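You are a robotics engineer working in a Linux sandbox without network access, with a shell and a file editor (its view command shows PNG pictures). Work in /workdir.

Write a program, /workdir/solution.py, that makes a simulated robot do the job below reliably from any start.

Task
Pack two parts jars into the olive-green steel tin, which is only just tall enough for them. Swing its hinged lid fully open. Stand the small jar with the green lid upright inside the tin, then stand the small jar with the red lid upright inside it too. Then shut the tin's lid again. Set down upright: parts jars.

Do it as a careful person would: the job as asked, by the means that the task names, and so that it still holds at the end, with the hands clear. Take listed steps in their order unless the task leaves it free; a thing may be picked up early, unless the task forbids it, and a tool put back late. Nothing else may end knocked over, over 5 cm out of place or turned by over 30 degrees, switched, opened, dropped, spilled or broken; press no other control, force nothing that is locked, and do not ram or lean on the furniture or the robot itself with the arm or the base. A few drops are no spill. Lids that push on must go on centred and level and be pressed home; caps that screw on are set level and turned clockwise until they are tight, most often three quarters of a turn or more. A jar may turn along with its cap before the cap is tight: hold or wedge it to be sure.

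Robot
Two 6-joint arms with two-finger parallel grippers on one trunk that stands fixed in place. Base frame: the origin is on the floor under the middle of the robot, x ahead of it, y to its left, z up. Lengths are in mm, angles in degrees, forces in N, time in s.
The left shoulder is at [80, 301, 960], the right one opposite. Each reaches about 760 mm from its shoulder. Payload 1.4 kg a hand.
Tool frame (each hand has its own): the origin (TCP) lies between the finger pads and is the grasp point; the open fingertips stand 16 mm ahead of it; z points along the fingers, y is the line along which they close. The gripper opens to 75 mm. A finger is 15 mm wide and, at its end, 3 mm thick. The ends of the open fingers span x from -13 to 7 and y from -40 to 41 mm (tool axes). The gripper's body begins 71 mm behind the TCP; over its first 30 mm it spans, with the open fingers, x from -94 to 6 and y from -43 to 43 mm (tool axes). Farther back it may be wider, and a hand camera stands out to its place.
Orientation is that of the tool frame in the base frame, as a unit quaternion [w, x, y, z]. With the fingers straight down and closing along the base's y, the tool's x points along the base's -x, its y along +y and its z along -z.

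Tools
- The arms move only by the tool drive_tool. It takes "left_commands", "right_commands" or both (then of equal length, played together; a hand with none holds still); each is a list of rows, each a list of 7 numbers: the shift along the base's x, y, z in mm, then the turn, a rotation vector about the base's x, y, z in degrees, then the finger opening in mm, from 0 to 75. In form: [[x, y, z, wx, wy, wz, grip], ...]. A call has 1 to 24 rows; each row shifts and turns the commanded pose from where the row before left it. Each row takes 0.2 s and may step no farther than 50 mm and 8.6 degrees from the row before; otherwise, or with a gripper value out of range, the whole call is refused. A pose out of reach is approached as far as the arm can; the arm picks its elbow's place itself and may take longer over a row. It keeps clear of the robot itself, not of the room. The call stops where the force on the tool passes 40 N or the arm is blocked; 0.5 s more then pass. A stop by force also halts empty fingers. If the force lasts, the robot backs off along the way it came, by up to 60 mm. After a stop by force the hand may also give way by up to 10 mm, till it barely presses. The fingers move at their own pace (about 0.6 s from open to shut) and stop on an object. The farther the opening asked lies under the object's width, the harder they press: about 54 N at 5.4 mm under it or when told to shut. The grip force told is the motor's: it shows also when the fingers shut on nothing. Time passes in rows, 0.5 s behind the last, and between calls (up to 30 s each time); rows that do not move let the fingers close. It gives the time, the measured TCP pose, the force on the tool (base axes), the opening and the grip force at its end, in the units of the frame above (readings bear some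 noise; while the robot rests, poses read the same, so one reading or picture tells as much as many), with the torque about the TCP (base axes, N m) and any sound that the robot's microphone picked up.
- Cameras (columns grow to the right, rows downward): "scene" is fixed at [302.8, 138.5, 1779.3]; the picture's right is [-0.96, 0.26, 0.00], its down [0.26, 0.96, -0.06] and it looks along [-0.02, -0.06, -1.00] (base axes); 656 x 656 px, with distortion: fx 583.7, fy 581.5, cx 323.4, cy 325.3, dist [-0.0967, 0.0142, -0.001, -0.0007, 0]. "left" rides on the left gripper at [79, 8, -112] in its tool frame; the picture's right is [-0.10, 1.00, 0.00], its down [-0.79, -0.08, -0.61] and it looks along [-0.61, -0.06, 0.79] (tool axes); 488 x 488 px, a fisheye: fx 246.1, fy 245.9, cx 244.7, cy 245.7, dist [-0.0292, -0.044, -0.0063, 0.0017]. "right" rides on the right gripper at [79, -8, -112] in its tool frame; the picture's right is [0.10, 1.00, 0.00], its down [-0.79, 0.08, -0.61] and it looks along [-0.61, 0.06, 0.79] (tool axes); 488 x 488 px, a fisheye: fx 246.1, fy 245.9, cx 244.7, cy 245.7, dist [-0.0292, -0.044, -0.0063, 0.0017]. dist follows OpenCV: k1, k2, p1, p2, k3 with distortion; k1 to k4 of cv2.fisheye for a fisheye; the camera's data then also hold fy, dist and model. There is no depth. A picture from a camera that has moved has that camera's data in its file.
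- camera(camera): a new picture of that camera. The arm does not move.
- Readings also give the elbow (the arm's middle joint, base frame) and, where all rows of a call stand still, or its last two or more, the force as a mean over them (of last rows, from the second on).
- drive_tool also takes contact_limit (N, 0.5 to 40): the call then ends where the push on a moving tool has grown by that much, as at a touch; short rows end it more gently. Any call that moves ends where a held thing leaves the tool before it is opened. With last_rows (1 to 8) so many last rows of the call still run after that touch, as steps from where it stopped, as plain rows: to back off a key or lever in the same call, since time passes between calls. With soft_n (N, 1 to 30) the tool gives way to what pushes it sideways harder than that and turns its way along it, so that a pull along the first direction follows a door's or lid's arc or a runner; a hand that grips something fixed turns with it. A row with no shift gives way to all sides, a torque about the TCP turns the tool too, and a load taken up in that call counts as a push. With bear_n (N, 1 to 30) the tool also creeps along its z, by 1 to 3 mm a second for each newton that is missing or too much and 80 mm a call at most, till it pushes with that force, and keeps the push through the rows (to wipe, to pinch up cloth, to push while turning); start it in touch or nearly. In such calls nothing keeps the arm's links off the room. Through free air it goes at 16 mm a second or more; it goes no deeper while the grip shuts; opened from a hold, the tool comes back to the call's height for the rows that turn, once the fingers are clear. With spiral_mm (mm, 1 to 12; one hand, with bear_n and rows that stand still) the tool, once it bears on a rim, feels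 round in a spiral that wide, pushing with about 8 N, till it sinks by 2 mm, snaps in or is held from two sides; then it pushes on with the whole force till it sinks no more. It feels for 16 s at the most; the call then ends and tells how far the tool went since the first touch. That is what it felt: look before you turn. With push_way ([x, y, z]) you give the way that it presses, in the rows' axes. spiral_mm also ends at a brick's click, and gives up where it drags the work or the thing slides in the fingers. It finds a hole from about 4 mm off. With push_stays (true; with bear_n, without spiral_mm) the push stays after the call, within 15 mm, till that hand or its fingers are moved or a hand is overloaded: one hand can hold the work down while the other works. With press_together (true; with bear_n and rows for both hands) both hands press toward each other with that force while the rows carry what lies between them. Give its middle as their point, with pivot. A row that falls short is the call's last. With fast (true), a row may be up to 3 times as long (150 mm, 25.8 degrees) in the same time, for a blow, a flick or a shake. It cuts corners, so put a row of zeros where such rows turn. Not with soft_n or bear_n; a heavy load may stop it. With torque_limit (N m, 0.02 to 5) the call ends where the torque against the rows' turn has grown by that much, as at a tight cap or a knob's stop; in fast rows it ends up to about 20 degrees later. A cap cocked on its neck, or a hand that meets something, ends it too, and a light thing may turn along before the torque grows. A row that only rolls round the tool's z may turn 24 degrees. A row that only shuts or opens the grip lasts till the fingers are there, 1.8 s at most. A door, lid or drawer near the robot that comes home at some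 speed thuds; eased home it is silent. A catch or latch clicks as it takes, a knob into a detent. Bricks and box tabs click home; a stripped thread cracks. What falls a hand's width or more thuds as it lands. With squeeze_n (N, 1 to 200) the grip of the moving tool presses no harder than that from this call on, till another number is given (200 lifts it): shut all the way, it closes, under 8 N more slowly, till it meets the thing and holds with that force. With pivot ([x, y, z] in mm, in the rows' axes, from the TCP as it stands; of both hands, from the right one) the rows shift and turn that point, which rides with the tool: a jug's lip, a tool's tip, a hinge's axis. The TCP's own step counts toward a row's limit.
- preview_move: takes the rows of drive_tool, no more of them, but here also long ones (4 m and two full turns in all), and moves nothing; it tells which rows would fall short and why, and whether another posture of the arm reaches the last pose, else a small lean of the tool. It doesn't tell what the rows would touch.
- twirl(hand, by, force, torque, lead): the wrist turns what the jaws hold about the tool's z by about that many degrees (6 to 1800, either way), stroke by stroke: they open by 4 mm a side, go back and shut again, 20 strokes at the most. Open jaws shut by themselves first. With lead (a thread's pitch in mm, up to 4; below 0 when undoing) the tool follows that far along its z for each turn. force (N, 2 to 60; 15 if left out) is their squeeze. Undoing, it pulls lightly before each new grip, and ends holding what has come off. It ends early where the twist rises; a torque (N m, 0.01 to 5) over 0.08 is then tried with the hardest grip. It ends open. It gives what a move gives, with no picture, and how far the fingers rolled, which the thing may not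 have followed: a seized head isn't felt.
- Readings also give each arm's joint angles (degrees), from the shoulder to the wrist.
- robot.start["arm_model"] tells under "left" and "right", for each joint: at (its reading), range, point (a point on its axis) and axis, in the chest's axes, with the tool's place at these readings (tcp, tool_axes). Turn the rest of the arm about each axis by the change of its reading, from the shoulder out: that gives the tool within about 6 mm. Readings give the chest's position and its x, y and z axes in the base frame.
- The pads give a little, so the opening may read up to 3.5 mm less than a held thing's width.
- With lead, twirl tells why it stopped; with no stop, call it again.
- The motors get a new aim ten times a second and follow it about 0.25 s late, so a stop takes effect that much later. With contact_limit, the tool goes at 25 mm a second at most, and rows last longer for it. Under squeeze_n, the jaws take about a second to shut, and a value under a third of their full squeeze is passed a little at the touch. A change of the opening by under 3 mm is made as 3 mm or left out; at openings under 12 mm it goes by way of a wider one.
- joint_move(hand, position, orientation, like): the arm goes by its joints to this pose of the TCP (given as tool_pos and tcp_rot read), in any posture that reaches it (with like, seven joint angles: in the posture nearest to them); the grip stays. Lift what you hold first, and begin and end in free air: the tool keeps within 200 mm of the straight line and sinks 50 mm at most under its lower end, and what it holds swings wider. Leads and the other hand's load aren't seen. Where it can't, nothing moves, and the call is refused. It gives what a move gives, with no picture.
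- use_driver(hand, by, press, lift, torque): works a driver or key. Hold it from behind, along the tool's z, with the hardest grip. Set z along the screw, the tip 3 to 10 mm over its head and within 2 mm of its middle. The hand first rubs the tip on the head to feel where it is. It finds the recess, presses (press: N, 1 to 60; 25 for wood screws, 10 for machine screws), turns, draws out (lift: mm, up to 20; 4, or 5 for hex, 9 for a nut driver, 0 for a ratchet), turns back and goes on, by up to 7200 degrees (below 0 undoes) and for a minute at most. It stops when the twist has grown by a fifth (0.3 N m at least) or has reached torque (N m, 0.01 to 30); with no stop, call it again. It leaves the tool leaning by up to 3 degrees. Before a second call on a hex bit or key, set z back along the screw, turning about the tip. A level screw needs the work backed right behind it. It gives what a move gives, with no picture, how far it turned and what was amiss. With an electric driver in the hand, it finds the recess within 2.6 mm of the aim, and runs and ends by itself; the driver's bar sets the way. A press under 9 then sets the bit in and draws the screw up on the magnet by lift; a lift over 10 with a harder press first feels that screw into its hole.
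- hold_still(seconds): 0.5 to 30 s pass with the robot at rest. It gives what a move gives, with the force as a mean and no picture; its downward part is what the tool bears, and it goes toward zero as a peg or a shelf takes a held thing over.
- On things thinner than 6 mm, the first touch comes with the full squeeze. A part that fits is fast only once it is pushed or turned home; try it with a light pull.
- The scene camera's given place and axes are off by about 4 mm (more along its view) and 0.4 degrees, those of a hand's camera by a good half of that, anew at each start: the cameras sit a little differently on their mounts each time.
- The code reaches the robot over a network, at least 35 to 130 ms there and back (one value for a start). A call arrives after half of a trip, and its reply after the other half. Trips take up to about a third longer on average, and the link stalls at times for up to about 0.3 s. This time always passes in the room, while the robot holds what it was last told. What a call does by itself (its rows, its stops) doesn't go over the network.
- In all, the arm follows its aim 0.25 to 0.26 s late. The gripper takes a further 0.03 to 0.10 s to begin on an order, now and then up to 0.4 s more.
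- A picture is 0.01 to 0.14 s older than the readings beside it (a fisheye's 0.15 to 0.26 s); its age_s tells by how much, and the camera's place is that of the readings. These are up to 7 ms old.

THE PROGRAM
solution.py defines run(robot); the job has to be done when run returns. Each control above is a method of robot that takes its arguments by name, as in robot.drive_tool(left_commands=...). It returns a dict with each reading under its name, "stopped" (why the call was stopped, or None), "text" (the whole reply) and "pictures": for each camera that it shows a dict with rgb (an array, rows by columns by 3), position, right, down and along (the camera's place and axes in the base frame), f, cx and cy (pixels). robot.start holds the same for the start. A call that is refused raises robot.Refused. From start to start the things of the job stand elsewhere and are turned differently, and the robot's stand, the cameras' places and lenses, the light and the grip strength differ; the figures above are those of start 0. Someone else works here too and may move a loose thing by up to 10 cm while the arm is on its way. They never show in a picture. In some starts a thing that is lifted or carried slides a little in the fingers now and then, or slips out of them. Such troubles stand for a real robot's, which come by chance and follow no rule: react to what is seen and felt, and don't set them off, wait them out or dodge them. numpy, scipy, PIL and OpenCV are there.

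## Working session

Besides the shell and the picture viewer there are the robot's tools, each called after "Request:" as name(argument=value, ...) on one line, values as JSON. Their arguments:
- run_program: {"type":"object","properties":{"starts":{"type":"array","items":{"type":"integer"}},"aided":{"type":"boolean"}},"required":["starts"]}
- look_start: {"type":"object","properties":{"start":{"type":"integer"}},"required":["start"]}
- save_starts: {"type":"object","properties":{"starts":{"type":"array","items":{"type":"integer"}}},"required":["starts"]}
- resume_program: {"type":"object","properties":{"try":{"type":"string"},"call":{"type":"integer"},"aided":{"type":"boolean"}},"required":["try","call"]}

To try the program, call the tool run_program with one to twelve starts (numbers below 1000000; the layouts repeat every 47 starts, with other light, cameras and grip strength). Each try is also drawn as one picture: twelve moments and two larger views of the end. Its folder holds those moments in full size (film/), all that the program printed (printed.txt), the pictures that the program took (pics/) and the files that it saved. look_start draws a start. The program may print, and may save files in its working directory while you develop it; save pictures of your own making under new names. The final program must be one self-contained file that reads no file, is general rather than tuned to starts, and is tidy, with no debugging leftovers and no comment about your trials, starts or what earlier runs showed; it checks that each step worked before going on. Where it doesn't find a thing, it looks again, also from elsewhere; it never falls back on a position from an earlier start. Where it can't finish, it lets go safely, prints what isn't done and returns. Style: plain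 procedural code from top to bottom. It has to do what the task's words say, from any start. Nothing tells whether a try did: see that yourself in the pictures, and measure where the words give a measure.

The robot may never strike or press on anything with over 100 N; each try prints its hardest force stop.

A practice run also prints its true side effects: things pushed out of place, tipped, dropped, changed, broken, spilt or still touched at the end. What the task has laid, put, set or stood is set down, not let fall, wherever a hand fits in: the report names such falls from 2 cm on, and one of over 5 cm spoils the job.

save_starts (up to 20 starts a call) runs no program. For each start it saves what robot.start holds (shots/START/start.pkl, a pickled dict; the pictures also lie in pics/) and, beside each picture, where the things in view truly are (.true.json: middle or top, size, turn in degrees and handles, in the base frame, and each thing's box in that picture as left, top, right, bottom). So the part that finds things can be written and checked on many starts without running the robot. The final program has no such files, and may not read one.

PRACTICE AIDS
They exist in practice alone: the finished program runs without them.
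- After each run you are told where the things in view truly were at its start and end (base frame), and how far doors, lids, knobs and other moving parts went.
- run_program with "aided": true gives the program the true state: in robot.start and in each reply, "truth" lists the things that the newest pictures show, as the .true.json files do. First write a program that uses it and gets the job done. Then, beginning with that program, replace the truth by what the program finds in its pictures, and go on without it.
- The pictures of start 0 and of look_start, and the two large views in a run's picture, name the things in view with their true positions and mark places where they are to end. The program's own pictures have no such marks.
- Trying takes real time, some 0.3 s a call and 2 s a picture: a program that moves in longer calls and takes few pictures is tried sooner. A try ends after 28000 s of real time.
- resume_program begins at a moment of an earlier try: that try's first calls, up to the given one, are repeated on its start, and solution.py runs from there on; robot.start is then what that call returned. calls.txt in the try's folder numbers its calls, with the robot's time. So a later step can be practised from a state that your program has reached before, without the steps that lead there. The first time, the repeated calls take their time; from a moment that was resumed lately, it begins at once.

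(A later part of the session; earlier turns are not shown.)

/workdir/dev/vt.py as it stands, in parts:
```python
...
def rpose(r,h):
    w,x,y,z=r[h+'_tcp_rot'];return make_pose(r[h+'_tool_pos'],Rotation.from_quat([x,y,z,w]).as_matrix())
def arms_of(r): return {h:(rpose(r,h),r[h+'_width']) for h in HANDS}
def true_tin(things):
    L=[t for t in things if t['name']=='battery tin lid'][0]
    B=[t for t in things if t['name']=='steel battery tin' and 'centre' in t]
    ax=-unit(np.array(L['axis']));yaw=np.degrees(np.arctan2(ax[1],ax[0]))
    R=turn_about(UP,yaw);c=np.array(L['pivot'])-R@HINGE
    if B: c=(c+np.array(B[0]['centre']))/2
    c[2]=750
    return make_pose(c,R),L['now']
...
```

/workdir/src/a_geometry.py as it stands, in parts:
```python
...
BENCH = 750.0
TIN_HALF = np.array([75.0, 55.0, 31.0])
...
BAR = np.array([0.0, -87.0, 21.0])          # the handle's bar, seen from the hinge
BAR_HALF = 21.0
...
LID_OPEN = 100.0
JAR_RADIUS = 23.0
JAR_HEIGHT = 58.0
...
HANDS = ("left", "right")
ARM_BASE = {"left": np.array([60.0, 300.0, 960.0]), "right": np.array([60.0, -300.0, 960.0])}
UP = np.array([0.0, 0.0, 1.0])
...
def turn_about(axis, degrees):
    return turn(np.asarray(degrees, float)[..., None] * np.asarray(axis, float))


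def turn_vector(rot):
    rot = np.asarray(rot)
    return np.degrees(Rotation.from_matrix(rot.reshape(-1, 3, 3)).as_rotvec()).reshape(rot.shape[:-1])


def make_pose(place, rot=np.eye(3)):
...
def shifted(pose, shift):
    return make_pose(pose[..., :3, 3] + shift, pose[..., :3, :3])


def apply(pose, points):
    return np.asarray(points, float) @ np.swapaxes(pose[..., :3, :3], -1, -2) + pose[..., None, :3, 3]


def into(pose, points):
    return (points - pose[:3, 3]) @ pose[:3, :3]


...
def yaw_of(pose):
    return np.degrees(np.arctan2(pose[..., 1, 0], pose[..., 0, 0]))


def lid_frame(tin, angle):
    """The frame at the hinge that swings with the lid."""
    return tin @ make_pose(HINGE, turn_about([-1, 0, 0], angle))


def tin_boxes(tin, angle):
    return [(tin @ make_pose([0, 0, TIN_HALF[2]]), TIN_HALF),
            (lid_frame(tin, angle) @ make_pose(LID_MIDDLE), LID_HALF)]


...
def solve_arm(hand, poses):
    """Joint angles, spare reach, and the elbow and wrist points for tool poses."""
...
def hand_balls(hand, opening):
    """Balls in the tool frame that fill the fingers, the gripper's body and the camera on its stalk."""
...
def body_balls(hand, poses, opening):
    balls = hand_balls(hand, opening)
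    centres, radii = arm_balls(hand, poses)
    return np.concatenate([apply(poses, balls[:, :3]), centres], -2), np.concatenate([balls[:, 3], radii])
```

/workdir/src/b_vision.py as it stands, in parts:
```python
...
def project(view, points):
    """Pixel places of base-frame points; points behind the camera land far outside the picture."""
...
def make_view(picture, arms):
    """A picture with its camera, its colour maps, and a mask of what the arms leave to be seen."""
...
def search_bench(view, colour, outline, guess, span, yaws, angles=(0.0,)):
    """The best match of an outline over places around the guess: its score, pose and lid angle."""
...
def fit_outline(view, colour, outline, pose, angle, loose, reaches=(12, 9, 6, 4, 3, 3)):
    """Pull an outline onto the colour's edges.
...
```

```bash
cd /workdir; sed -i 's/^LID_MIDDLE = .*/LID_MIDDLE = np.array([0.0, -57.4, -3.2])   # seen from the hinge, with the lid shut/; s/^LID_HALF = .*/LID_HALF = np.array([77.6, 56.9, 5.0])/; s/^BAR = .*/BAR = np.array([0.0, -86.5, 21.5])          # the handle'"'"'s bar, seen from the hinge/; s/^BAR_HALF = .*/BAR_HALF = 22.0/' src/a_geometry.py; cat >> dev/vt.py <<'E'
def shot(s):
    th={}
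    for c in ['left','right','scene']:
        for t in json.load(open(f'/workdir/shots/{s}/pics/000_{c}.true.json'))['things']: th[t['name']+('_top' if 'top' in t else '')]=t
    return pickle.load(open(f'/workdir/shots/{s}/start.pkl','rb')),th
E
cat > dev/t6.py <<'E'
exec(open('dev/vt.py').read())
for s in range(40):
    d,th=shot(s);T,a=true_tin(list(th.values()))
    for c in HANDS:
        v=make_view(d['pictures'][c],arms_of(d))
        sc,T1,_=search_bench(v,'olive',tin_outline,T,40,(-6,0,6),(a,))
        T2,a2,m,se=fit_outline(v,'olive',tin_outline,T1,a,[15,15,10,4,4,5,0.1])
        E=T2@np.linalg.inv(T);tp=rpose(d,c)[:3,3]
        if se>0.65:print(s,c,f'{sc:.2f} {m:.2f} {se:.2f}','tcp err',apply(E,[tp])[0]-tp,'rot',turn_vector(E[:3,:3]),'tin err',T2[:3,3]-T[:3,3])
E
python3 dev/t6.py
```

```text
3 left 0.70 0.91 0.74 tcp err [ 3.2 -2.2  4.6] rot [ 1.6  0.9 -2.1] tin err [-7.   0.  -2.2]
3 right 0.61 0.82 0.79 tcp err [-0.3 -1.6 -6.5] rot [-2.1 -0.4 -0.3] tin err [  2.  -11.7  -9.6]
5 left 0.71 0.96 0.73 tcp err [  4.4 -10.3  -0.5] rot [ 0.1 -1.8 -0. ] tin err [ 12.5 -10.    3.5]
5 right 0.70 0.95 0.83 tcp err [ 2.   1.4 -5.3] rot [ 1.  -1.3 -0.1] tin err [8.2 5.9 0.3]
6 left 0.71 0.94 0.85 tcp err [-0.8 -6.2 -0.1] rot [0.4 1.  2.7] tin err [ 0.2 -1.2 -2.1]
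9 right 0.58 0.81 0.67 tcp err [ -7.2 -11.2   0. ] rot [ 0.4  0.8 -1.6] tin err [ -8.  -15.6  -2.3]
10 right 0.66 0.91 0.66 tcp err [ 1.6 -1.6 -0.9] rot [ 0.8  1.6 -0.8] tin err [-4.3 -1.3 -6.2]
12 right 0.59 0.88 0.67 tcp err [ 2.6 -1.   8.4] rot [-1.1  2.6 -0.3] tin err [-8.7 -7.3 -3.9]
13 left 0.62 0.93 0.84 tcp err [ 1.5 -5.1  2. ] rot [-0.8 -0.1 -1.6] tin err [  0.3 -13.7   3.4]
15 left 0.61 0.82 0.83 tcp err [ 6.1 -3.7 -6.6] rot [-0.7 -1.   4.7] tin err [24.  -1.7 -3.4]
15 right 0.66 0.87 0.87 tcp err [-2.6  1.4  4.1] rot [-0.2 -0.9  2.8] tin err [-5.9  3.8  4.7]
16 left 0.64 0.88 0.90 tcp err [ 2.8  7.8 -6.4] rot [-1.3 -0.7 -4.3] tin err [-7.7 -2.5 -1.3]
16 right 0.61 0.92 0.85 tcp err [-0.4  3.   2.9] rot [ 0.2 -1.7  0.8] tin err [5.4 5.6 6.5]
17 left 0.61 0.93 0.96 tcp err [-2.5  8.9 -5.5] rot [ 0.9  5.  -1. ] tin err [-27.5  12.3 -11.8]
17 right 0.56 0.98 0.82 tcp err [-6.8  3.7  6.2] rot [ 1.5 -1.8 -1.8] tin err [ 6.1  7.2 13.4]
18 left 0.70 0.90 0.79 tcp err [ 8.3  1.4 -1.7] rot [ 0.7  0.3 -0.3] tin err [ 6.6  3.5 -3.6]
19 right 0.52 0.95 0.72 tcp err [ 1.  11.3  3.6] rot [ 3.3 -0.2 -2.9] tin err [ 9.6 19.4 12.9]
20 left 0.56 0.92 0.85 tcp err [-2.9  5.9 -0.2] rot [-1.1  3.4  4.3] tin err [-13.7  17.9 -12.7]
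21 right 0.66 0.91 0.82 tcp err [0.5 3.8 1.4] rot [-0.8  0.5 -0.5] tin err [-0.3 -1.  -1.8]
23 left 0.53 0.71 0.93 tcp err [30.4  9.2 -0.2] rot [ 1.1  0.6 -1. ] tin err [20.2 14.9 -8.2]
23 right 0.68 0.92 1.00 tcp err [-8.3 -2.2 -3.4] rot [ 0.9  1.1 -0.4] tin err [-11.8   2.1   1. ]
24 left 0.64 0.90 0.73 tcp err [ 4.4 -8.2 -2.3] rot [0.3 0.  0.1] tin err [ 4.6 -6.6 -3. ]
24 right 0.47 0.83 0.66 tcp err [ 4.4 21.7 -6.1] rot [ 0.8 -4.3 -0.6] tin err [24.2 23.4  9.4]
26 left 0.57 0.91 0.88 tcp err [ 0.  -3.9 -3.1] rot [1.7 2.  3. ] tin err [ -4.3  11.3 -10.9]
26 right 0.77 0.95 0.80 tcp err [-1.9  0.3 -2.6] rot [ 0.9 -0.4 -0.5] tin err [ 1.1  3.3 -0. ]
29 left 0.58 0.96 1.00 tcp err [-1.3 -5.2 12.1] rot [ 1.4  2.  -1. ] tin err [-17.6  -3.   -5.9]
30 right 0.66 0.81 0.79 tcp err [-8.6 -8.1 -4.8] rot [-0.1  0.1  0.2] tin err [-9.5 -7.9 -5.3]
32 left 0.60 0.96 0.79 tcp err [  2.1 -17.2   9.2] rot [ 0.4 -1.1 -1.7] tin err [  3.4 -18.6  10.4]
32 right 0.65 0.98 0.74 tcp err [-3.2 15.7  4.5] rot [ 3.   0.  -2.9] tin err [ 2.  23.1  9.7]
33 left 0.61 0.93 0.78 tcp err [ 2.1 -4.6  4. ] rot [1.8 1.2 3.4] tin err [ 2.   9.  -0.7]
33 right 0.71 0.96 0.75 tcp err [ 6.2 -7.9 -4.9] rot [0.5 0.9 5.4] tin err [-9.4  4.4 -5.4]
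34 left 0.65 0.91 0.73 tcp err [  2.6 -10.5   0.1] rot [-1.  -0.3  1. ] tin err [  5.1 -10.9   2.3]
36 left 0.70 0.94 0.90 tcp err [-3.1 -2.4 -1.6] rot [-0.7  1.  -0.6] tin err [-8.7 -6.4 -1.8]
36 right 0.66 0.92 0.76 tcp err [-0.1 -3.4  1.6] rot [0.1 1.7 0.7] tin err [-10.4  -1.8  -1.2]
38 left 0.64 0.88 0.69 tcp err [ 6.5 -1.2  3.6] rot [0.4 0.5 1.7] tin err [6.7 6.8 1.2]
```

```bash
cd /workdir; cat > dev/t7.py <<'E'
exec(open('dev/vt.py').read())
# chest plate: rectify two scene views on several heights to find its extent
ims=[]
for z in (880,900,919):
  row=[]
  for s in (0,6,26):
    d,th=shot(s);v=make_view(d['pictures']['scene'],{})
    Y,X=np.meshgrid(np.arange(450,-450,-2.),np.arange(250,-150,-2.))
    uv=project(v,np.stack([X,Y,0*X+z],-1)).astype(np.float32);a=cv2.remap(d['pictures']['scene']['rgb'],uv,None,cv2.INTER_LINEAR)
    a=(255*(a/255.)**0.6).astype(np.uint8)
    for x in (0,100,150):a[(250-x)//2,::4]=(255,255,0)
    for y in (-400,-300,0,300,400):a[::4,(450-y)//2]=(255,255,0)
    row.append(a)
  ims.append(np.hstack(row))
cv2.imwrite('dev/h.png',np.vstack(ims)[:,:,::-1])
E
python3 dev/t7.py
```

```text
(no output)
```

View /workdir/dev/h.png

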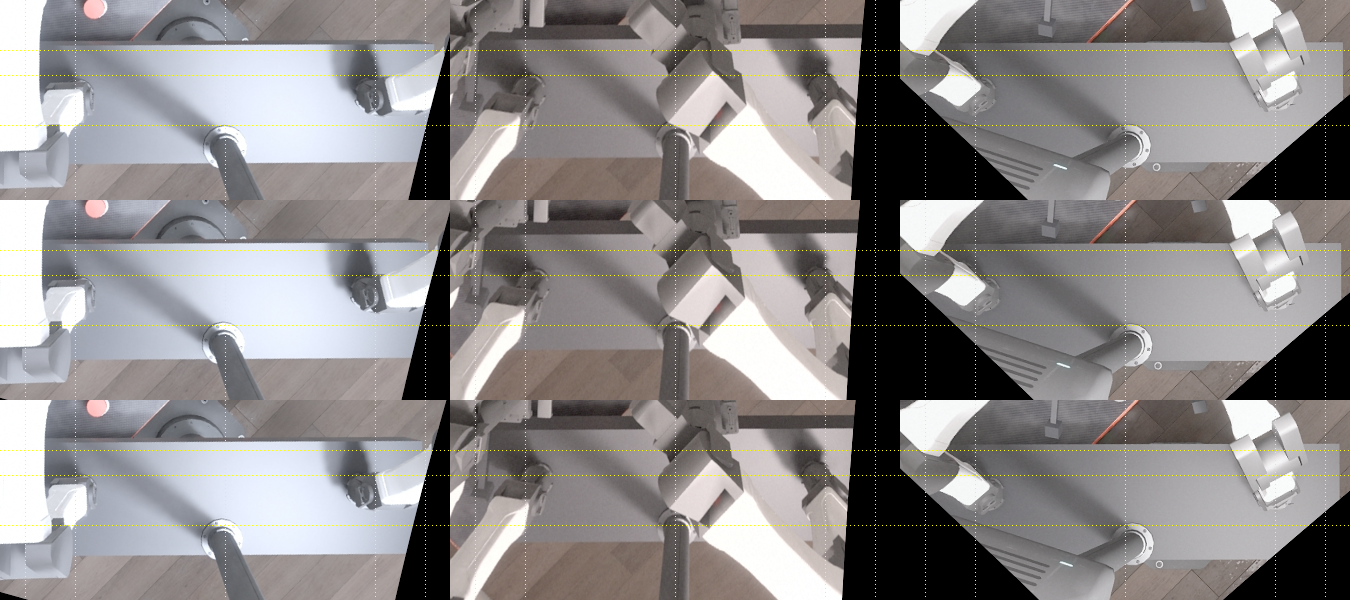

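```bash
cd /workdir; cat > dev/t8.py <<'E'
exec(open('dev/vt.py').read())
DOWN=np.diag([-1.,1,-1])
def boxd(P,box,half):
    q=np.abs(into(box,P))-half
    return np.linalg.norm(np.maximum(q,0),axis=-1)+np.minimum(q.max(-1),0)
def margin(h,P):
    q,sp=solve_arm(h,P)[:2]
    return np.minimum(np.minimum((np.array([140,88,175,88,88,118])-np.abs(q)).min(-1),sp*0.5),30)
L=np.arange(-70,100,5.);G=np.arange(-40,70,5.)
LL,GG=np.meshgrid(L,G,indexing='ij')
def poses(tin,th,kind,f):
    if kind=='bar': R=turn_about([-1,0,0],LL)@turn_about(UP,f*180)@turn_about([0,-1,0],GG)@DOWN;g=np.array([-2,0,5.]);pt=BAR
    else:
        R=turn_about([-1,0,0],LL[:,:1])@turn_about(UP,90+f*180)@DOWN;g=np.array([1,0,9.]);pt=BAR-[0,0,float(sys.argv[1])]
    R=tin[:3,:3]@R
    return make_pose(apply(lid_frame(tin,th),[pt])[0]-R@g,R)
I=make_pose([0,0,0])
ok={}
for kind,op in (('bar',18),('end',62)):
  for f in (0,1):
    for th in range(0,101,5):
        P=poses(I,th,kind,f);B=hand_balls('left',op);C=apply(P,B[:,:3])
        d=np.minimum.reduce([boxd(C,*b) for b in tin_boxes(I,th)]+[C[...,2]-40])-B[:,3]-0.02*np.linalg.norm(B[:,:3],axis=1)
        if kind=='bar':
            posts=apply(lid_frame(I,th),[BAR+[x,0,z] for x in (-22,22) for z in (-6,-11,-16)])
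            d=np.minimum(d,np.linalg.norm(C[...,None,:]-posts,axis=-1).min(-1)-3-B[:,3])
        ok[kind,f,th]=d.min(-1)>1.5
for s in range(40):
    d,t=shot(s);T,a=true_tin(list(t.values()));out=[]
    for kind in ('bar','end'):
        for h in HANDS:
            best=-5
            for f in (0,1):
                for th in range(0,101,5):
                    if not (ok[kind,f,th]&(margin(h,poses(T,th,kind,f))>4)).any(): break
                    best=max(best,th)
            out.append(best)
    print(s,T[:2,3].round(),round(yaw_of(T)),out,'' if max(out)>=100 else '<<<' if max(out)>=85 else '<<<<<<<<')
E
python3 dev/t8.py 5
```

```text
0 [412. 153.] -175 [100, 100, 100, 100] 
1 [550.  72.] -53 [100, 45, 60, 55] 
2 [574. -43.] 77 [100, 100, 100, 100] 
3 [447. -25.] 51 [100, 100, 100, 100] 
4 [499. -11.] -39 [100, 65, -5, 70] 
5 [426.  22.] -78 [100, 75, 80, 75] 
6 [373. 129.] 39 [100, 100, 100, 45] 
7 [533.  50.] -100 [60, 70, 70, 55] <<<<<<<<
8 [503. -42.] 106 [100, 100, 100, 100] 
9 [484.  38.] 72 [100, 100, 100, 100] 
10 [501.  10.] -37 [100, 60, -5, 65] 
11 [461. -82.] 172 [95, 100, 60, 100] 
12 [530. -68.] -4 [100, 100, 100, 65] 
13 [450. 123.] -161 [100, 100, 90, 100] 
14 [460. -80.] 60 [100, 100, 100, 100] 
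15 [341. 106.] -32 [100, 65, 100, 75] 
16 [367.  69.] -112 [85, 100, 95, 80] 
17 [366. 130.] -117 [85, 100, 100, -5] 
18 [434.  11.] -151 [75, 100, 80, 100] 
19 [426.  -1.] 125 [100, 100, 100, 100] 
20 [491.  27.] -35 [100, 60, 5, 65] 
21 [441.   5.] -171 [95, 100, 75, 100] 
22 [537.   4.] -160 [70, 100, 60, -5] 
23 [ 281. -132.] 139 [100, 100, 75, 100] 
24 [445.   7.] -16 [100, 80, 100, 75] 
25 [587.  47.] 59 [100, 100, 100, -5] 
26 [403. -35.] 134 [100, 100, 90, 100] 
27 [ 603. -152.] 168 [45, 100, -5, 100] 
28 [515. -37.] 177 [95, 100, 55, 100] 
29 [505.  63.] 134 [100, 100, 100, 100] 
30 [455. -83.] 105 [100, 100, 100, 100] 
31 [ 530. -184.] -163 [40, 100, 40, 80] 
32 [384.  57.] 44 [100, 100, 100, 80] 
33 [380.  71.] 3 [100, 95, 100, 75] 
34 [518.  82.] -84 [75, 60, 70, 55] <<<<<<<<
35 [ 542. -102.] 143 [100, 100, -5, 100] 
36 [375. 170.] -22 [100, 55, 100, 65] 
37 [467. -17.] 179 [100, 100, 70, 100] 
38 [488.  92.] 52 [100, 100, 100, -5] 
39 [572. -32.] 58 [100, 100, 100, 100] 
```

```bash
cd /workdir
cat > src/c_planning.py <<'E'

# ---------------------------------------------------------------- planning
# A world is a dict: "tin" (pose), "angle" (of its lid) and "jars" (colour: pose).

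FINGERS_DOWN = np.diag([-1.0, 1.0, -1.0])
JOINT_LIMITS = np.array([125.0, 88.0, 175.0, 88.0, 88.0, 118.0])
CHEST = (make_pose([49, 0, 876]), np.array([119.0, 432.0, 22.0]), False)
CLUTTER_TOP = 822.0
BAR_IN_HAND = np.array([-2.0, 0.0, 5.0])
JAR_IN_HAND = np.array([-4.0, 0.0, 0.0])
GRIP_DEPTH = 14.0            # a jar is held this far under its top, so that the pads lie on its body
BAR_OPENING = 24.0
JAR_OPENING = 74.0
RELEASE_OPENING = 60.0
HOVER = 45.0
LIFT = 25.0
OVER_RIM = 72.0


def tool_pose(hand, joints):
    swing, shoulder, bend, wrist, side, roll = np.moveaxis(np.asarray(joints, float), -1, 0)
    base = turn_about(UP, swing)
    upper, fore, link = (base @ turn_about([0, 1, 0], a) for a in (shoulder, shoulder + bend, shoulder + bend + wrist))
    rot = link @ turn_about([-1, 0, 0], side) @ turn_about(UP, roll)
    place = base @ [20.0, 0, 0] + upper @ [0, 0, 264.0] + fore @ [-60.0, 0, 245.0] + link @ [0, 0, 74.0]
    return make_pose(ARM_BASE[hand] + place + rot @ [44.0, 0, 166.3], rot)


def joint_room(hand, poses):
    """How far poses lie inside what the arm can do, in degrees; 2 mm of reach count as one."""
    joints, spare_reach = solve_arm(hand, poses)[:2]
    return np.minimum((JOINT_LIMITS - np.abs(joints)).min(-1), spare_reach / 2)


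def obstacles_in(world, without=None, hollow=False, handle=True):
    """Boxes and cylinders as (pose, half sizes, round)."""
    tin = world["tin"]
    body, lid = tin_boxes(tin, world["angle"])
    things = [CHEST, (*lid, False)]
    if hollow:
        things += [(body[0] @ make_pose([s * 74, 0, 0]), np.array([1.0, 55, 31]), False) for s in (-1, 1)]
        things += [(body[0] @ make_pose([0, s * 54, 0]), np.array([75, 1.0, 31]), False) for s in (-1, 1)]
    else:
        things.append((*body, False))
    hinge = lid_frame(tin, world["angle"])
    if handle:
        things.append((hinge @ make_pose(BAR - [0, 0, 9]), np.array([BAR_HALF + 3, 3, 12]), False))
    else:
        things += [(hinge @ make_pose(BAR + [s * BAR_HALF, 0, -12]), np.array([3.0, 3, 8]), True) for s in (-1, 1)]
    for colour, jar in world["jars"].items():
        if colour != without:
            things.append((jar @ make_pose([0, 0, -JAR_HEIGHT / 2]), np.array([JAR_RADIUS, 0, JAR_HEIGHT / 2]), True))
    return things


def gaps(centres, radii, obstacles):
    """The least gap between each set of balls and the obstacles."""
    flat = centres.reshape(-1, 3).astype(np.float32).T.copy()
    least = np.full(flat.shape[1], 999.0, np.float32)
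    for pose, half, is_round in obstacles:
        x, y, z = np.abs(pose[:3, :3].T.astype(np.float32) @ (flat - pose[:3, 3:].astype(np.float32)))
        x, y = (np.hypot(x, y) - half[0], y * 0 - 999) if is_round else (x - half[0], y - half[1])
        z = z - half[2]
        outside = np.sqrt(np.maximum(x, 0) ** 2 + np.maximum(y, 0) ** 2 + np.maximum(z, 0) ** 2)
        least = np.minimum(least, outside + np.minimum(np.maximum(np.maximum(x, y), z), 0))
    return (least.reshape(centres.shape[:-1]) - radii).min(-1)


def jar_balls(jar):
    """Balls that fill a jar."""
    ring = [(15 * np.cos(a), 15 * np.sin(a), z) for a in np.radians(range(0, 360, 45)) for z in (-7, -29, -51)]
    return apply(jar, ring), np.full(len(ring), 9.0)


def shortfall(value, good, least):
    """No cost above the good value, a cost of 1 at the least value allowed, and forbidden below it."""
    return np.where(value < least, np.inf, (np.maximum(good - value, 0) / (good - least)) ** 2)


def pose_cost(hand, poses, opening, obstacles, good_gap, least_gap, least_room):
    """What speaks against each pose: joints near their ends, narrow gaps, parts down among the clutter."""
    cost = shortfall(joint_room(hand, poses), 16.0, least_room)
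    possible = np.isfinite(cost)
    if possible.any():
        centres, radii = body_balls(hand, poses[possible], opening)
        from_tips = np.linalg.norm(centres[0] - poses[possible][0, :3, 3], axis=1)
        radii = radii + 0.035 * np.minimum(from_tips, 250.0)
        heights = centres[..., 2] - radii
        cost[possible] += shortfall(gaps(centres, radii, obstacles), good_gap, least_gap)
        cost[possible] += shortfall(heights.min(-1) - BENCH, 8.0, 2.0)
        cost[possible] += 0.7 * shortfall(heights[:, from_tips > 65].min(-1), CLUTTER_TOP, BENCH + 4)
    return cost


def backed_off(poses, distance):
    return shifted(poses, -distance * poses[..., :3, 2])


def turn_between(poses, other):
    """Angles between orientations, in degrees."""
    return np.degrees(np.arccos(np.clip(((poses[..., :3, :3] * other[:3, :3]).sum((-1, -2)) - 1) / 2, -1, 1)))


def handle_poses(tin, angle, flip, leans, tilts):
    """Pinches across the handle's bar: leaning about the bar, and tilted along it."""
    rot = tin[:3, :3] @ turn_about([-1, 0, 0], leans) @ turn_about(UP, flip) @ turn_about([0, -1, 0], tilts) @ FINGERS_DOWN
    return make_pose(apply(lid_frame(tin, angle), [BAR])[0] - rot @ BAR_IN_HAND, rot)


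def plan_swing(world, end_angle, hands=HANDS, near=None, least_room=5.0):
    """The best way to lead the lid by its handle to an angle: cost, hand, and the tool's poses on the arc.

    The round bar can roll between the pads, so the tool need not turn as far as the lid does.
    """
    leans, tilts = np.meshgrid(np.arange(-50, 91, 5.0), np.arange(-30, 61, 5.0), indexing="ij")
    angles = np.linspace(world["angle"], end_angle, max(2, int(abs(end_angle - world["angle"]) / 10 + 1.5)))
    moves = [(a, b) for a in range(-3, 4) for b in (-1, 0, 1)]
    best = (np.inf, None, None)
    for hand in hands:
        for flip in (0.0, 180.0):
            stages, sources, total = [], [], None
            for index, angle in enumerate(angles):
                poses = handle_poses(world["tin"], angle, flip, leans, tilts)
                obstacles = obstacles_in({**world, "angle": angle}, handle=False)
                if index == 0:
                    total = np.zeros(leans.shape) if near is None else (turn_between(poses, near) / 20) ** 2
                    total[total > 9] = np.inf
                else:
                    padded = np.pad(total, 3, constant_values=np.inf)
                    rolled = angle - angles[index - 1]
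                    options = np.array([padded[3 - a:3 - a + len(total), 3 - b:3 - b + total.shape[1]]
                                        + 0.0004 * (5 * a - 0.5 * rolled) ** 2 + 0.015 * b * b for a, b in moves])
                    total = options.min(0)
                    sources.append(options.argmin(0))
                total[np.abs(leans - angle) > 95] = np.inf
                live = np.isfinite(total)
                if not live.any():
                    break
                total[live] += 3 / len(angles) * pose_cost(hand, poses[live], 6.0, obstacles, 6.0, 1.5, least_room)
                total += (tilts / 45) ** 2 / len(angles)
                if index in (0, len(angles) - 1):
                    total += 0.5 * ((leans - angle + 10) / 70) ** 2
                    for distance, least_gap in ((0.0, 0.5), (14.0, 0.5), (30.0, 2.0)):
                        live = np.isfinite(total)
                        total[live] += 0.5 * pose_cost(hand, backed_off(poses[live], distance), BAR_OPENING,
                                                       obstacles, 6.0, least_gap, least_room - 1)
                stages.append(poses)
            if total.min() < best[0]:
                cells = [np.unravel_index(total.argmin(), total.shape)]
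                for source in sources[::-1]:
                    cells.append(tuple(np.subtract(cells[-1], moves[source[cells[-1]]])))
                cells.reverse()
                fine = np.linspace(0, len(angles) - 1, 2 * len(angles) - 1)
                arc = [np.interp(fine, range(len(angles)), values)
                       for values in (angles, [leans[c] for c in cells], [tilts[c] for c in cells])]
                best = (total.min(), hand, np.array([handle_poses(world["tin"], a, flip, l, t) for a, l, t in zip(*arc)]))
    return best


GRIP_TILTS = np.arange(-20, 61, 5.0)
GRIP_YAWS = np.arange(-180, 180, 10.0)


def grip_poses(jar, tilts, yaws):
    """Grips on a jar with the pads along its sides, for each tilt and each yaw about its axis."""
    rot = turn_about(UP, yaws)[None] @ turn_about([0, -1, 0], tilts)[:, None] @ FINGERS_DOWN
    return jar @ make_pose([0, 0, -GRIP_DEPTH] - rot @ JAR_IN_HAND, rot)


def summed_cost(hand, stages, obstacles, least_gap, least_room):
    """The cost of passing through several (poses, opening), worked out only where it is still possible."""
    total = np.zeros(stages[0][0].shape[:-2])
    for poses, opening in stages:
        live = np.isfinite(total)
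        total[live] += pose_cost(hand, poses[live], opening, obstacles, 14.0, least_gap, least_room) * 2 / len(stages)
    return total


def pick_cost(world, colour, hand, grips, least_room=5.0):
    stages = [(backed_off(grips, d), JAR_OPENING) for d in (0.0, HOVER / 2, HOVER)]
    stages.append((shifted(grips, LIFT * UP), 2 * JAR_RADIUS))
    return summed_cost(hand, stages, obstacles_in(world, without=colour), 3.0, least_room)


def place_cost(world, colour, hand, grips, least_room=5.0):
    stages = [(shifted(grips, height * UP), RELEASE_OPENING) for height in (0.0, OVER_RIM, OVER_RIM / 2)]
    return summed_cost(hand, stages, obstacles_in(world, without=colour, hollow=True), 2.0, least_room)


def is_inside(world, jar):
    middle = into(world["tin"], apply(jar, [[0, 0, -JAR_HEIGHT / 2]]))[0]
    return abs(middle[0]) < TIN_HALF[0] - 10 and abs(middle[1]) < TIN_HALF[1] - 10


def slots_in(world, colour, sides=(-1, 1)):
    """Free places for a jar in the tin, in the tin's frame, each with a cost."""
    others = [into(world["tin"], jar[:3, 3]) for name, jar in world["jars"].items() if name != colour and is_inside(world, jar)]
    slots = []
    for side in sides:
        for x, y in ((34, -4), (34, -17), (34, 12), (41, -4), (41, -19), (41, 16)):
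            place = np.array([side * x, y, 2.0 + JAR_HEIGHT])
            gap = min([np.hypot(*(place - other)[:2]) - 2 * JAR_RADIUS for other in others] + [99.0])
            if gap > 6:
                slots.append((make_pose(place), 0.5 * (x > 40) + ((y + 4) / 30) ** 2 + float(shortfall(gap, 18.0, 6.0))))
    return slots


def plan_transfer(world, colour, sides=(-1, 1), hands=HANDS):
    """The best way to take a standing jar into the tin: cost, hand, the grip, and the slot."""
    best = (np.inf, None, None, None)
    for hand in hands:
        grips = grip_poses(world["jars"][colour], GRIP_TILTS, GRIP_YAWS)
        picks = pick_cost(world, colour, hand, grips) + ((GRIP_TILTS[:, None] - 10) / 45) ** 2
        usable = np.flatnonzero(np.isfinite(picks.min(1)))
        for slot, slot_cost in slots_in(world, colour, sides):
            usable_now = usable[picks.min(1)[usable] + slot_cost < best[0]]
            if len(usable_now):
                places = place_cost(world, colour, hand, grip_poses(world["tin"] @ slot, GRIP_TILTS[usable_now], GRIP_YAWS))
                costs = picks.min(1)[usable_now] + places.min(1) + slot_cost
                if costs.min() < best[0]:
                    tilt = usable_now[costs.argmin()]
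                    best = (costs.min(), hand, grips[tilt, picks[tilt].argmin()], slot)
    return best


def plan_packing(world):
    """The cost of packing both jars into the open tin, and the end of the tin that the green one gets."""
    world = {**world, "angle": LID_OPEN}
    best = (np.inf, 1)
    for side in (-1, 1):
        cost, _, _, slot = plan_transfer(world, "green", (side,))
        if cost < best[0]:
            cost += plan_transfer({**world, "jars": {**world["jars"], "green": world["tin"] @ slot}}, "red")[0]
            best = min(best, (cost, side))
    return best

E
cat > dev/t9.py <<'E'
exec(open('dev/vt.py').read());exec(open('src/c_planning.py').read())
def true_world(s):
    d,t=shot(s);T,a=true_tin(list(t.values()))
    g=t.get('green jar lid');r=t.get('red jar lid');b=t.get('blue jar lid')
    g=np.array(g['centre']) if g else None;r=np.array(r['centre']) if r else None
    if g is None:g=r+[240,-240,0]
    if r is None:r=g+[0,340,0]
    b=np.array(b['centre']) if b else g+([92,-63,0] if abs(g[0]-r[0])>50 else [20,-110,0])
    return {'tin':T,'angle':0.,'jars':{k:make_pose([*p[:2],808]) for k,p in (('green',g),('red',r),('blue',b))}}
def lt(tin,P):
    R=tin[:3,:3].T@P[:3,:3];y=R[:,1]*np.sign(R[1,1]) if abs(R[1,1])>1e-3 else R[:,1];return round(np.degrees(np.arctan2(-y[2],y[1]))),round(np.degrees(np.arcsin(-R[0,2]*np.sign(R[0,0]))))
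if __name__=='__main__':
  q=np.array([20,30,80,40,25,-50.]);print(solve_arm('left',tool_pose('left',q))[0])
  for s in range(40):
    w=true_world(s);t0=time.time();c,h,arc=plan_swing(w,100.);t1=time.time()
    pc,side=plan_packing(w);t2=time.time();w['angle']=100.
    g=plan_transfer(w,'green',(side,))
    if g[1]: w['jars']['green']=w['tin']@g[3]
    r=plan_transfer(w,'red')
    f=lambda g:(f'{g[0]:.1f}',g[1],g[1] and (round(np.degrees(np.arcsin(-g[2][2,0]))),g[3][:2,3].tolist()))
    print(s,f'{c:.1f}',h,h and (lt(w['tin'],arc[0]),lt(w['tin'],arc[-1])),f'| {pc:.1f}',*f(g),*f(r),f'{t1-t0:.1f} {t2-t1:.1f}')
E
python3 dev/t9.py
```

```text
[ 20.  30.  80.  40.  25. -50.]
0 0.5 right ((10, 35), (-90, 5)) | inf inf None None inf None None 0.2 0.1
1 inf None None | 4.0 3.2 right (55, [34.0, 12.0]) 0.8 left (15, [-34.0, -4.0]) 0.1 0.2
2 0.5 right ((15, 30), (85, 5)) | inf inf None None inf None None 0.2 0.0
3 0.5 left ((15, 5), (70, 0)) | 4.1 3.2 right (55, [34.0, 12.0]) 0.9 right (20, [-34.0, -4.0]) 0.2 0.1
4 0.9 left ((0, 25), (90, 50)) | 3.9 3.2 right (55, [34.0, 12.0]) 0.7 left (15, [-34.0, -4.0]) 0.1 0.3
5 inf None None | 3.9 3.2 right (55, [34.0, 12.0]) 0.7 left (10, [-34.0, -4.0]) 0.1 0.2
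6 0.6 left ((0, 5), (70, -5)) | inf 0.7 right (15, [-34.0, -4.0]) inf None None 0.2 0.2
7 inf None None | inf 3.3 right (55, [-34.0, 12.0]) inf None None 0.1 0.1
8 0.4 right ((15, 5), (75, 5)) | 3.1 1.7 right (20, [-34.0, -4.0]) 1.5 left (20, [34.0, -4.0]) 0.2 0.2
9 0.3 left ((10, 5), (75, 0)) | inf inf None None 0.9 left (15, [34.0, -4.0]) 0.2 0.1
10 0.9 left ((0, 20), (90, 50)) | 3.9 3.2 right (55, [34.0, 12.0]) 0.7 left (15, [-34.0, -4.0]) 0.1 0.1
11 0.3 right ((5, 5), (85, 20)) | inf inf None None 0.7 right (5, [34.0, -4.0]) 0.2 0.0
12 0.6 left ((0, 45), (90, 15)) | inf 3.5 right (55, [34.0, 12.0]) inf None None 0.1 0.1
13 0.5 right ((5, 35), (-90, 20)) | 3.1 2.5 right (20, [41.0, -4.0]) 0.7 left (10, [-34.0, -4.0]) 0.2 0.2
14 0.4 right ((5, 5), (70, 0)) | 4.0 3.2 right (55, [34.0, 12.0]) 0.8 right (20, [-34.0, -4.0]) 0.2 0.1
15 1.0 left ((-5, 10), (30, 15)) | inf 1.5 left (20, [-34.0, -4.0]) inf None None 0.2 0.2
16 1.5 right ((-5, 10), (70, 50)) | inf inf None None inf None None 0.2 0.0
17 1.0 right ((0, 20), (-90, 55)) | 4.0 3.2 left (55, [-34.0, 12.0]) 0.8 right (20, [34.0, -4.0]) 0.2 0.3
18 0.6 right ((5, 10), (70, 20)) | inf 3.2 right (55, [-34.0, 12.0]) inf None None 0.2 0.1
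19 0.5 left ((0, 10), (70, 15)) | 1.5 0.8 right (15, [-34.0, -4.0]) 0.7 left (5, [34.0, -4.0]) 0.3 0.3
20 0.9 left ((0, 20), (90, 55)) | 3.9 3.2 right (55, [34.0, 12.0]) 0.7 left (10, [-34.0, -4.0]) 0.1 0.2
21 0.4 right ((0, 15), (85, 25)) | 4.3 3.6 right (55, [-34.0, 12.0]) 0.7 left (10, [34.0, -4.0]) 0.2 0.1
22 0.6 right ((0, 30), (-90, 35)) | inf 1.5 right (20, [34.0, -4.0]) inf None None 0.1 0.1
23 1.0 right ((-5, 10), (30, 15)) | 1.5 0.7 right (10, [-34.0, -4.0]) 0.8 right (20, [34.0, -4.0]) 0.2 0.2
24 0.5 left ((5, 10), (70, 10)) | 3.9 3.2 right (55, [34.0, 12.0]) 0.7 left (5, [-34.0, -4.0]) 0.1 0.2
25 0.7 left ((30, 5), (80, 0)) | inf inf None None inf None None 0.2 0.0
26 0.8 right ((0, 10), (55, 0)) | 1.4 0.7 right (5, [-34.0, -4.0]) 0.7 right (5, [34.0, -4.0]) 0.3 0.2
27 0.5 right ((5, 30), (-90, 20)) | inf inf None None 1.1 right (20, [34.0, -4.0]) 0.1 0.0
28 0.4 right ((0, 25), (-90, 15)) | inf inf None None 1.4 left (20, [34.0, -4.0]) 0.1 0.0
29 0.6 left ((5, 15), (70, 15)) | 3.9 3.2 left (55, [-34.0, 12.0]) 0.7 left (10, [34.0, -4.0]) 0.2 0.1
30 0.5 right ((5, 5), (75, -5)) | 1.4 0.7 right (5, [-34.0, -4.0]) 0.7 right (10, [34.0, -4.0]) 0.2 0.2
31 0.9 right ((0, 15), (-90, 55)) | inf inf None None 0.7 right (5, [34.0, -4.0]) 0.1 0.0
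32 0.8 left ((0, 10), (50, 5)) | inf 0.7 right (15, [-34.0, -4.0]) inf None None 0.2 0.2
33 0.4 left ((0, 5), (75, 0)) | 1.7 0.7 right (10, [-34.0, -4.0]) 1.0 left (5, [34.0, -4.0]) 0.2 0.2
34 inf None None | 4.0 3.2 left (55, [34.0, 12.0]) 0.8 left (20, [-34.0, -4.0]) 0.1 0.2
35 0.3 right ((15, 10), (85, 0)) | inf inf None None 0.9 right (20, [34.0, -4.0]) 0.2 0.0
36 1.0 left ((-5, 10), (30, 15)) | inf 0.7 left (10, [-34.0, -4.0]) inf None None 0.2 0.2
37 0.3 right ((5, 15), (85, 15)) | inf inf None None 0.7 left (10, [34.0, -4.0]) 0.2 0.0
38 0.4 left ((10, 5), (75, 0)) | 3.5 2.8 right (20, [-41.0, -4.0]) 0.7 left (15, [34.0, -4.0]) 0.2 0.1
39 0.5 right ((5, 35), (90, 20)) | inf inf None None inf None None 0.2 0.0
```

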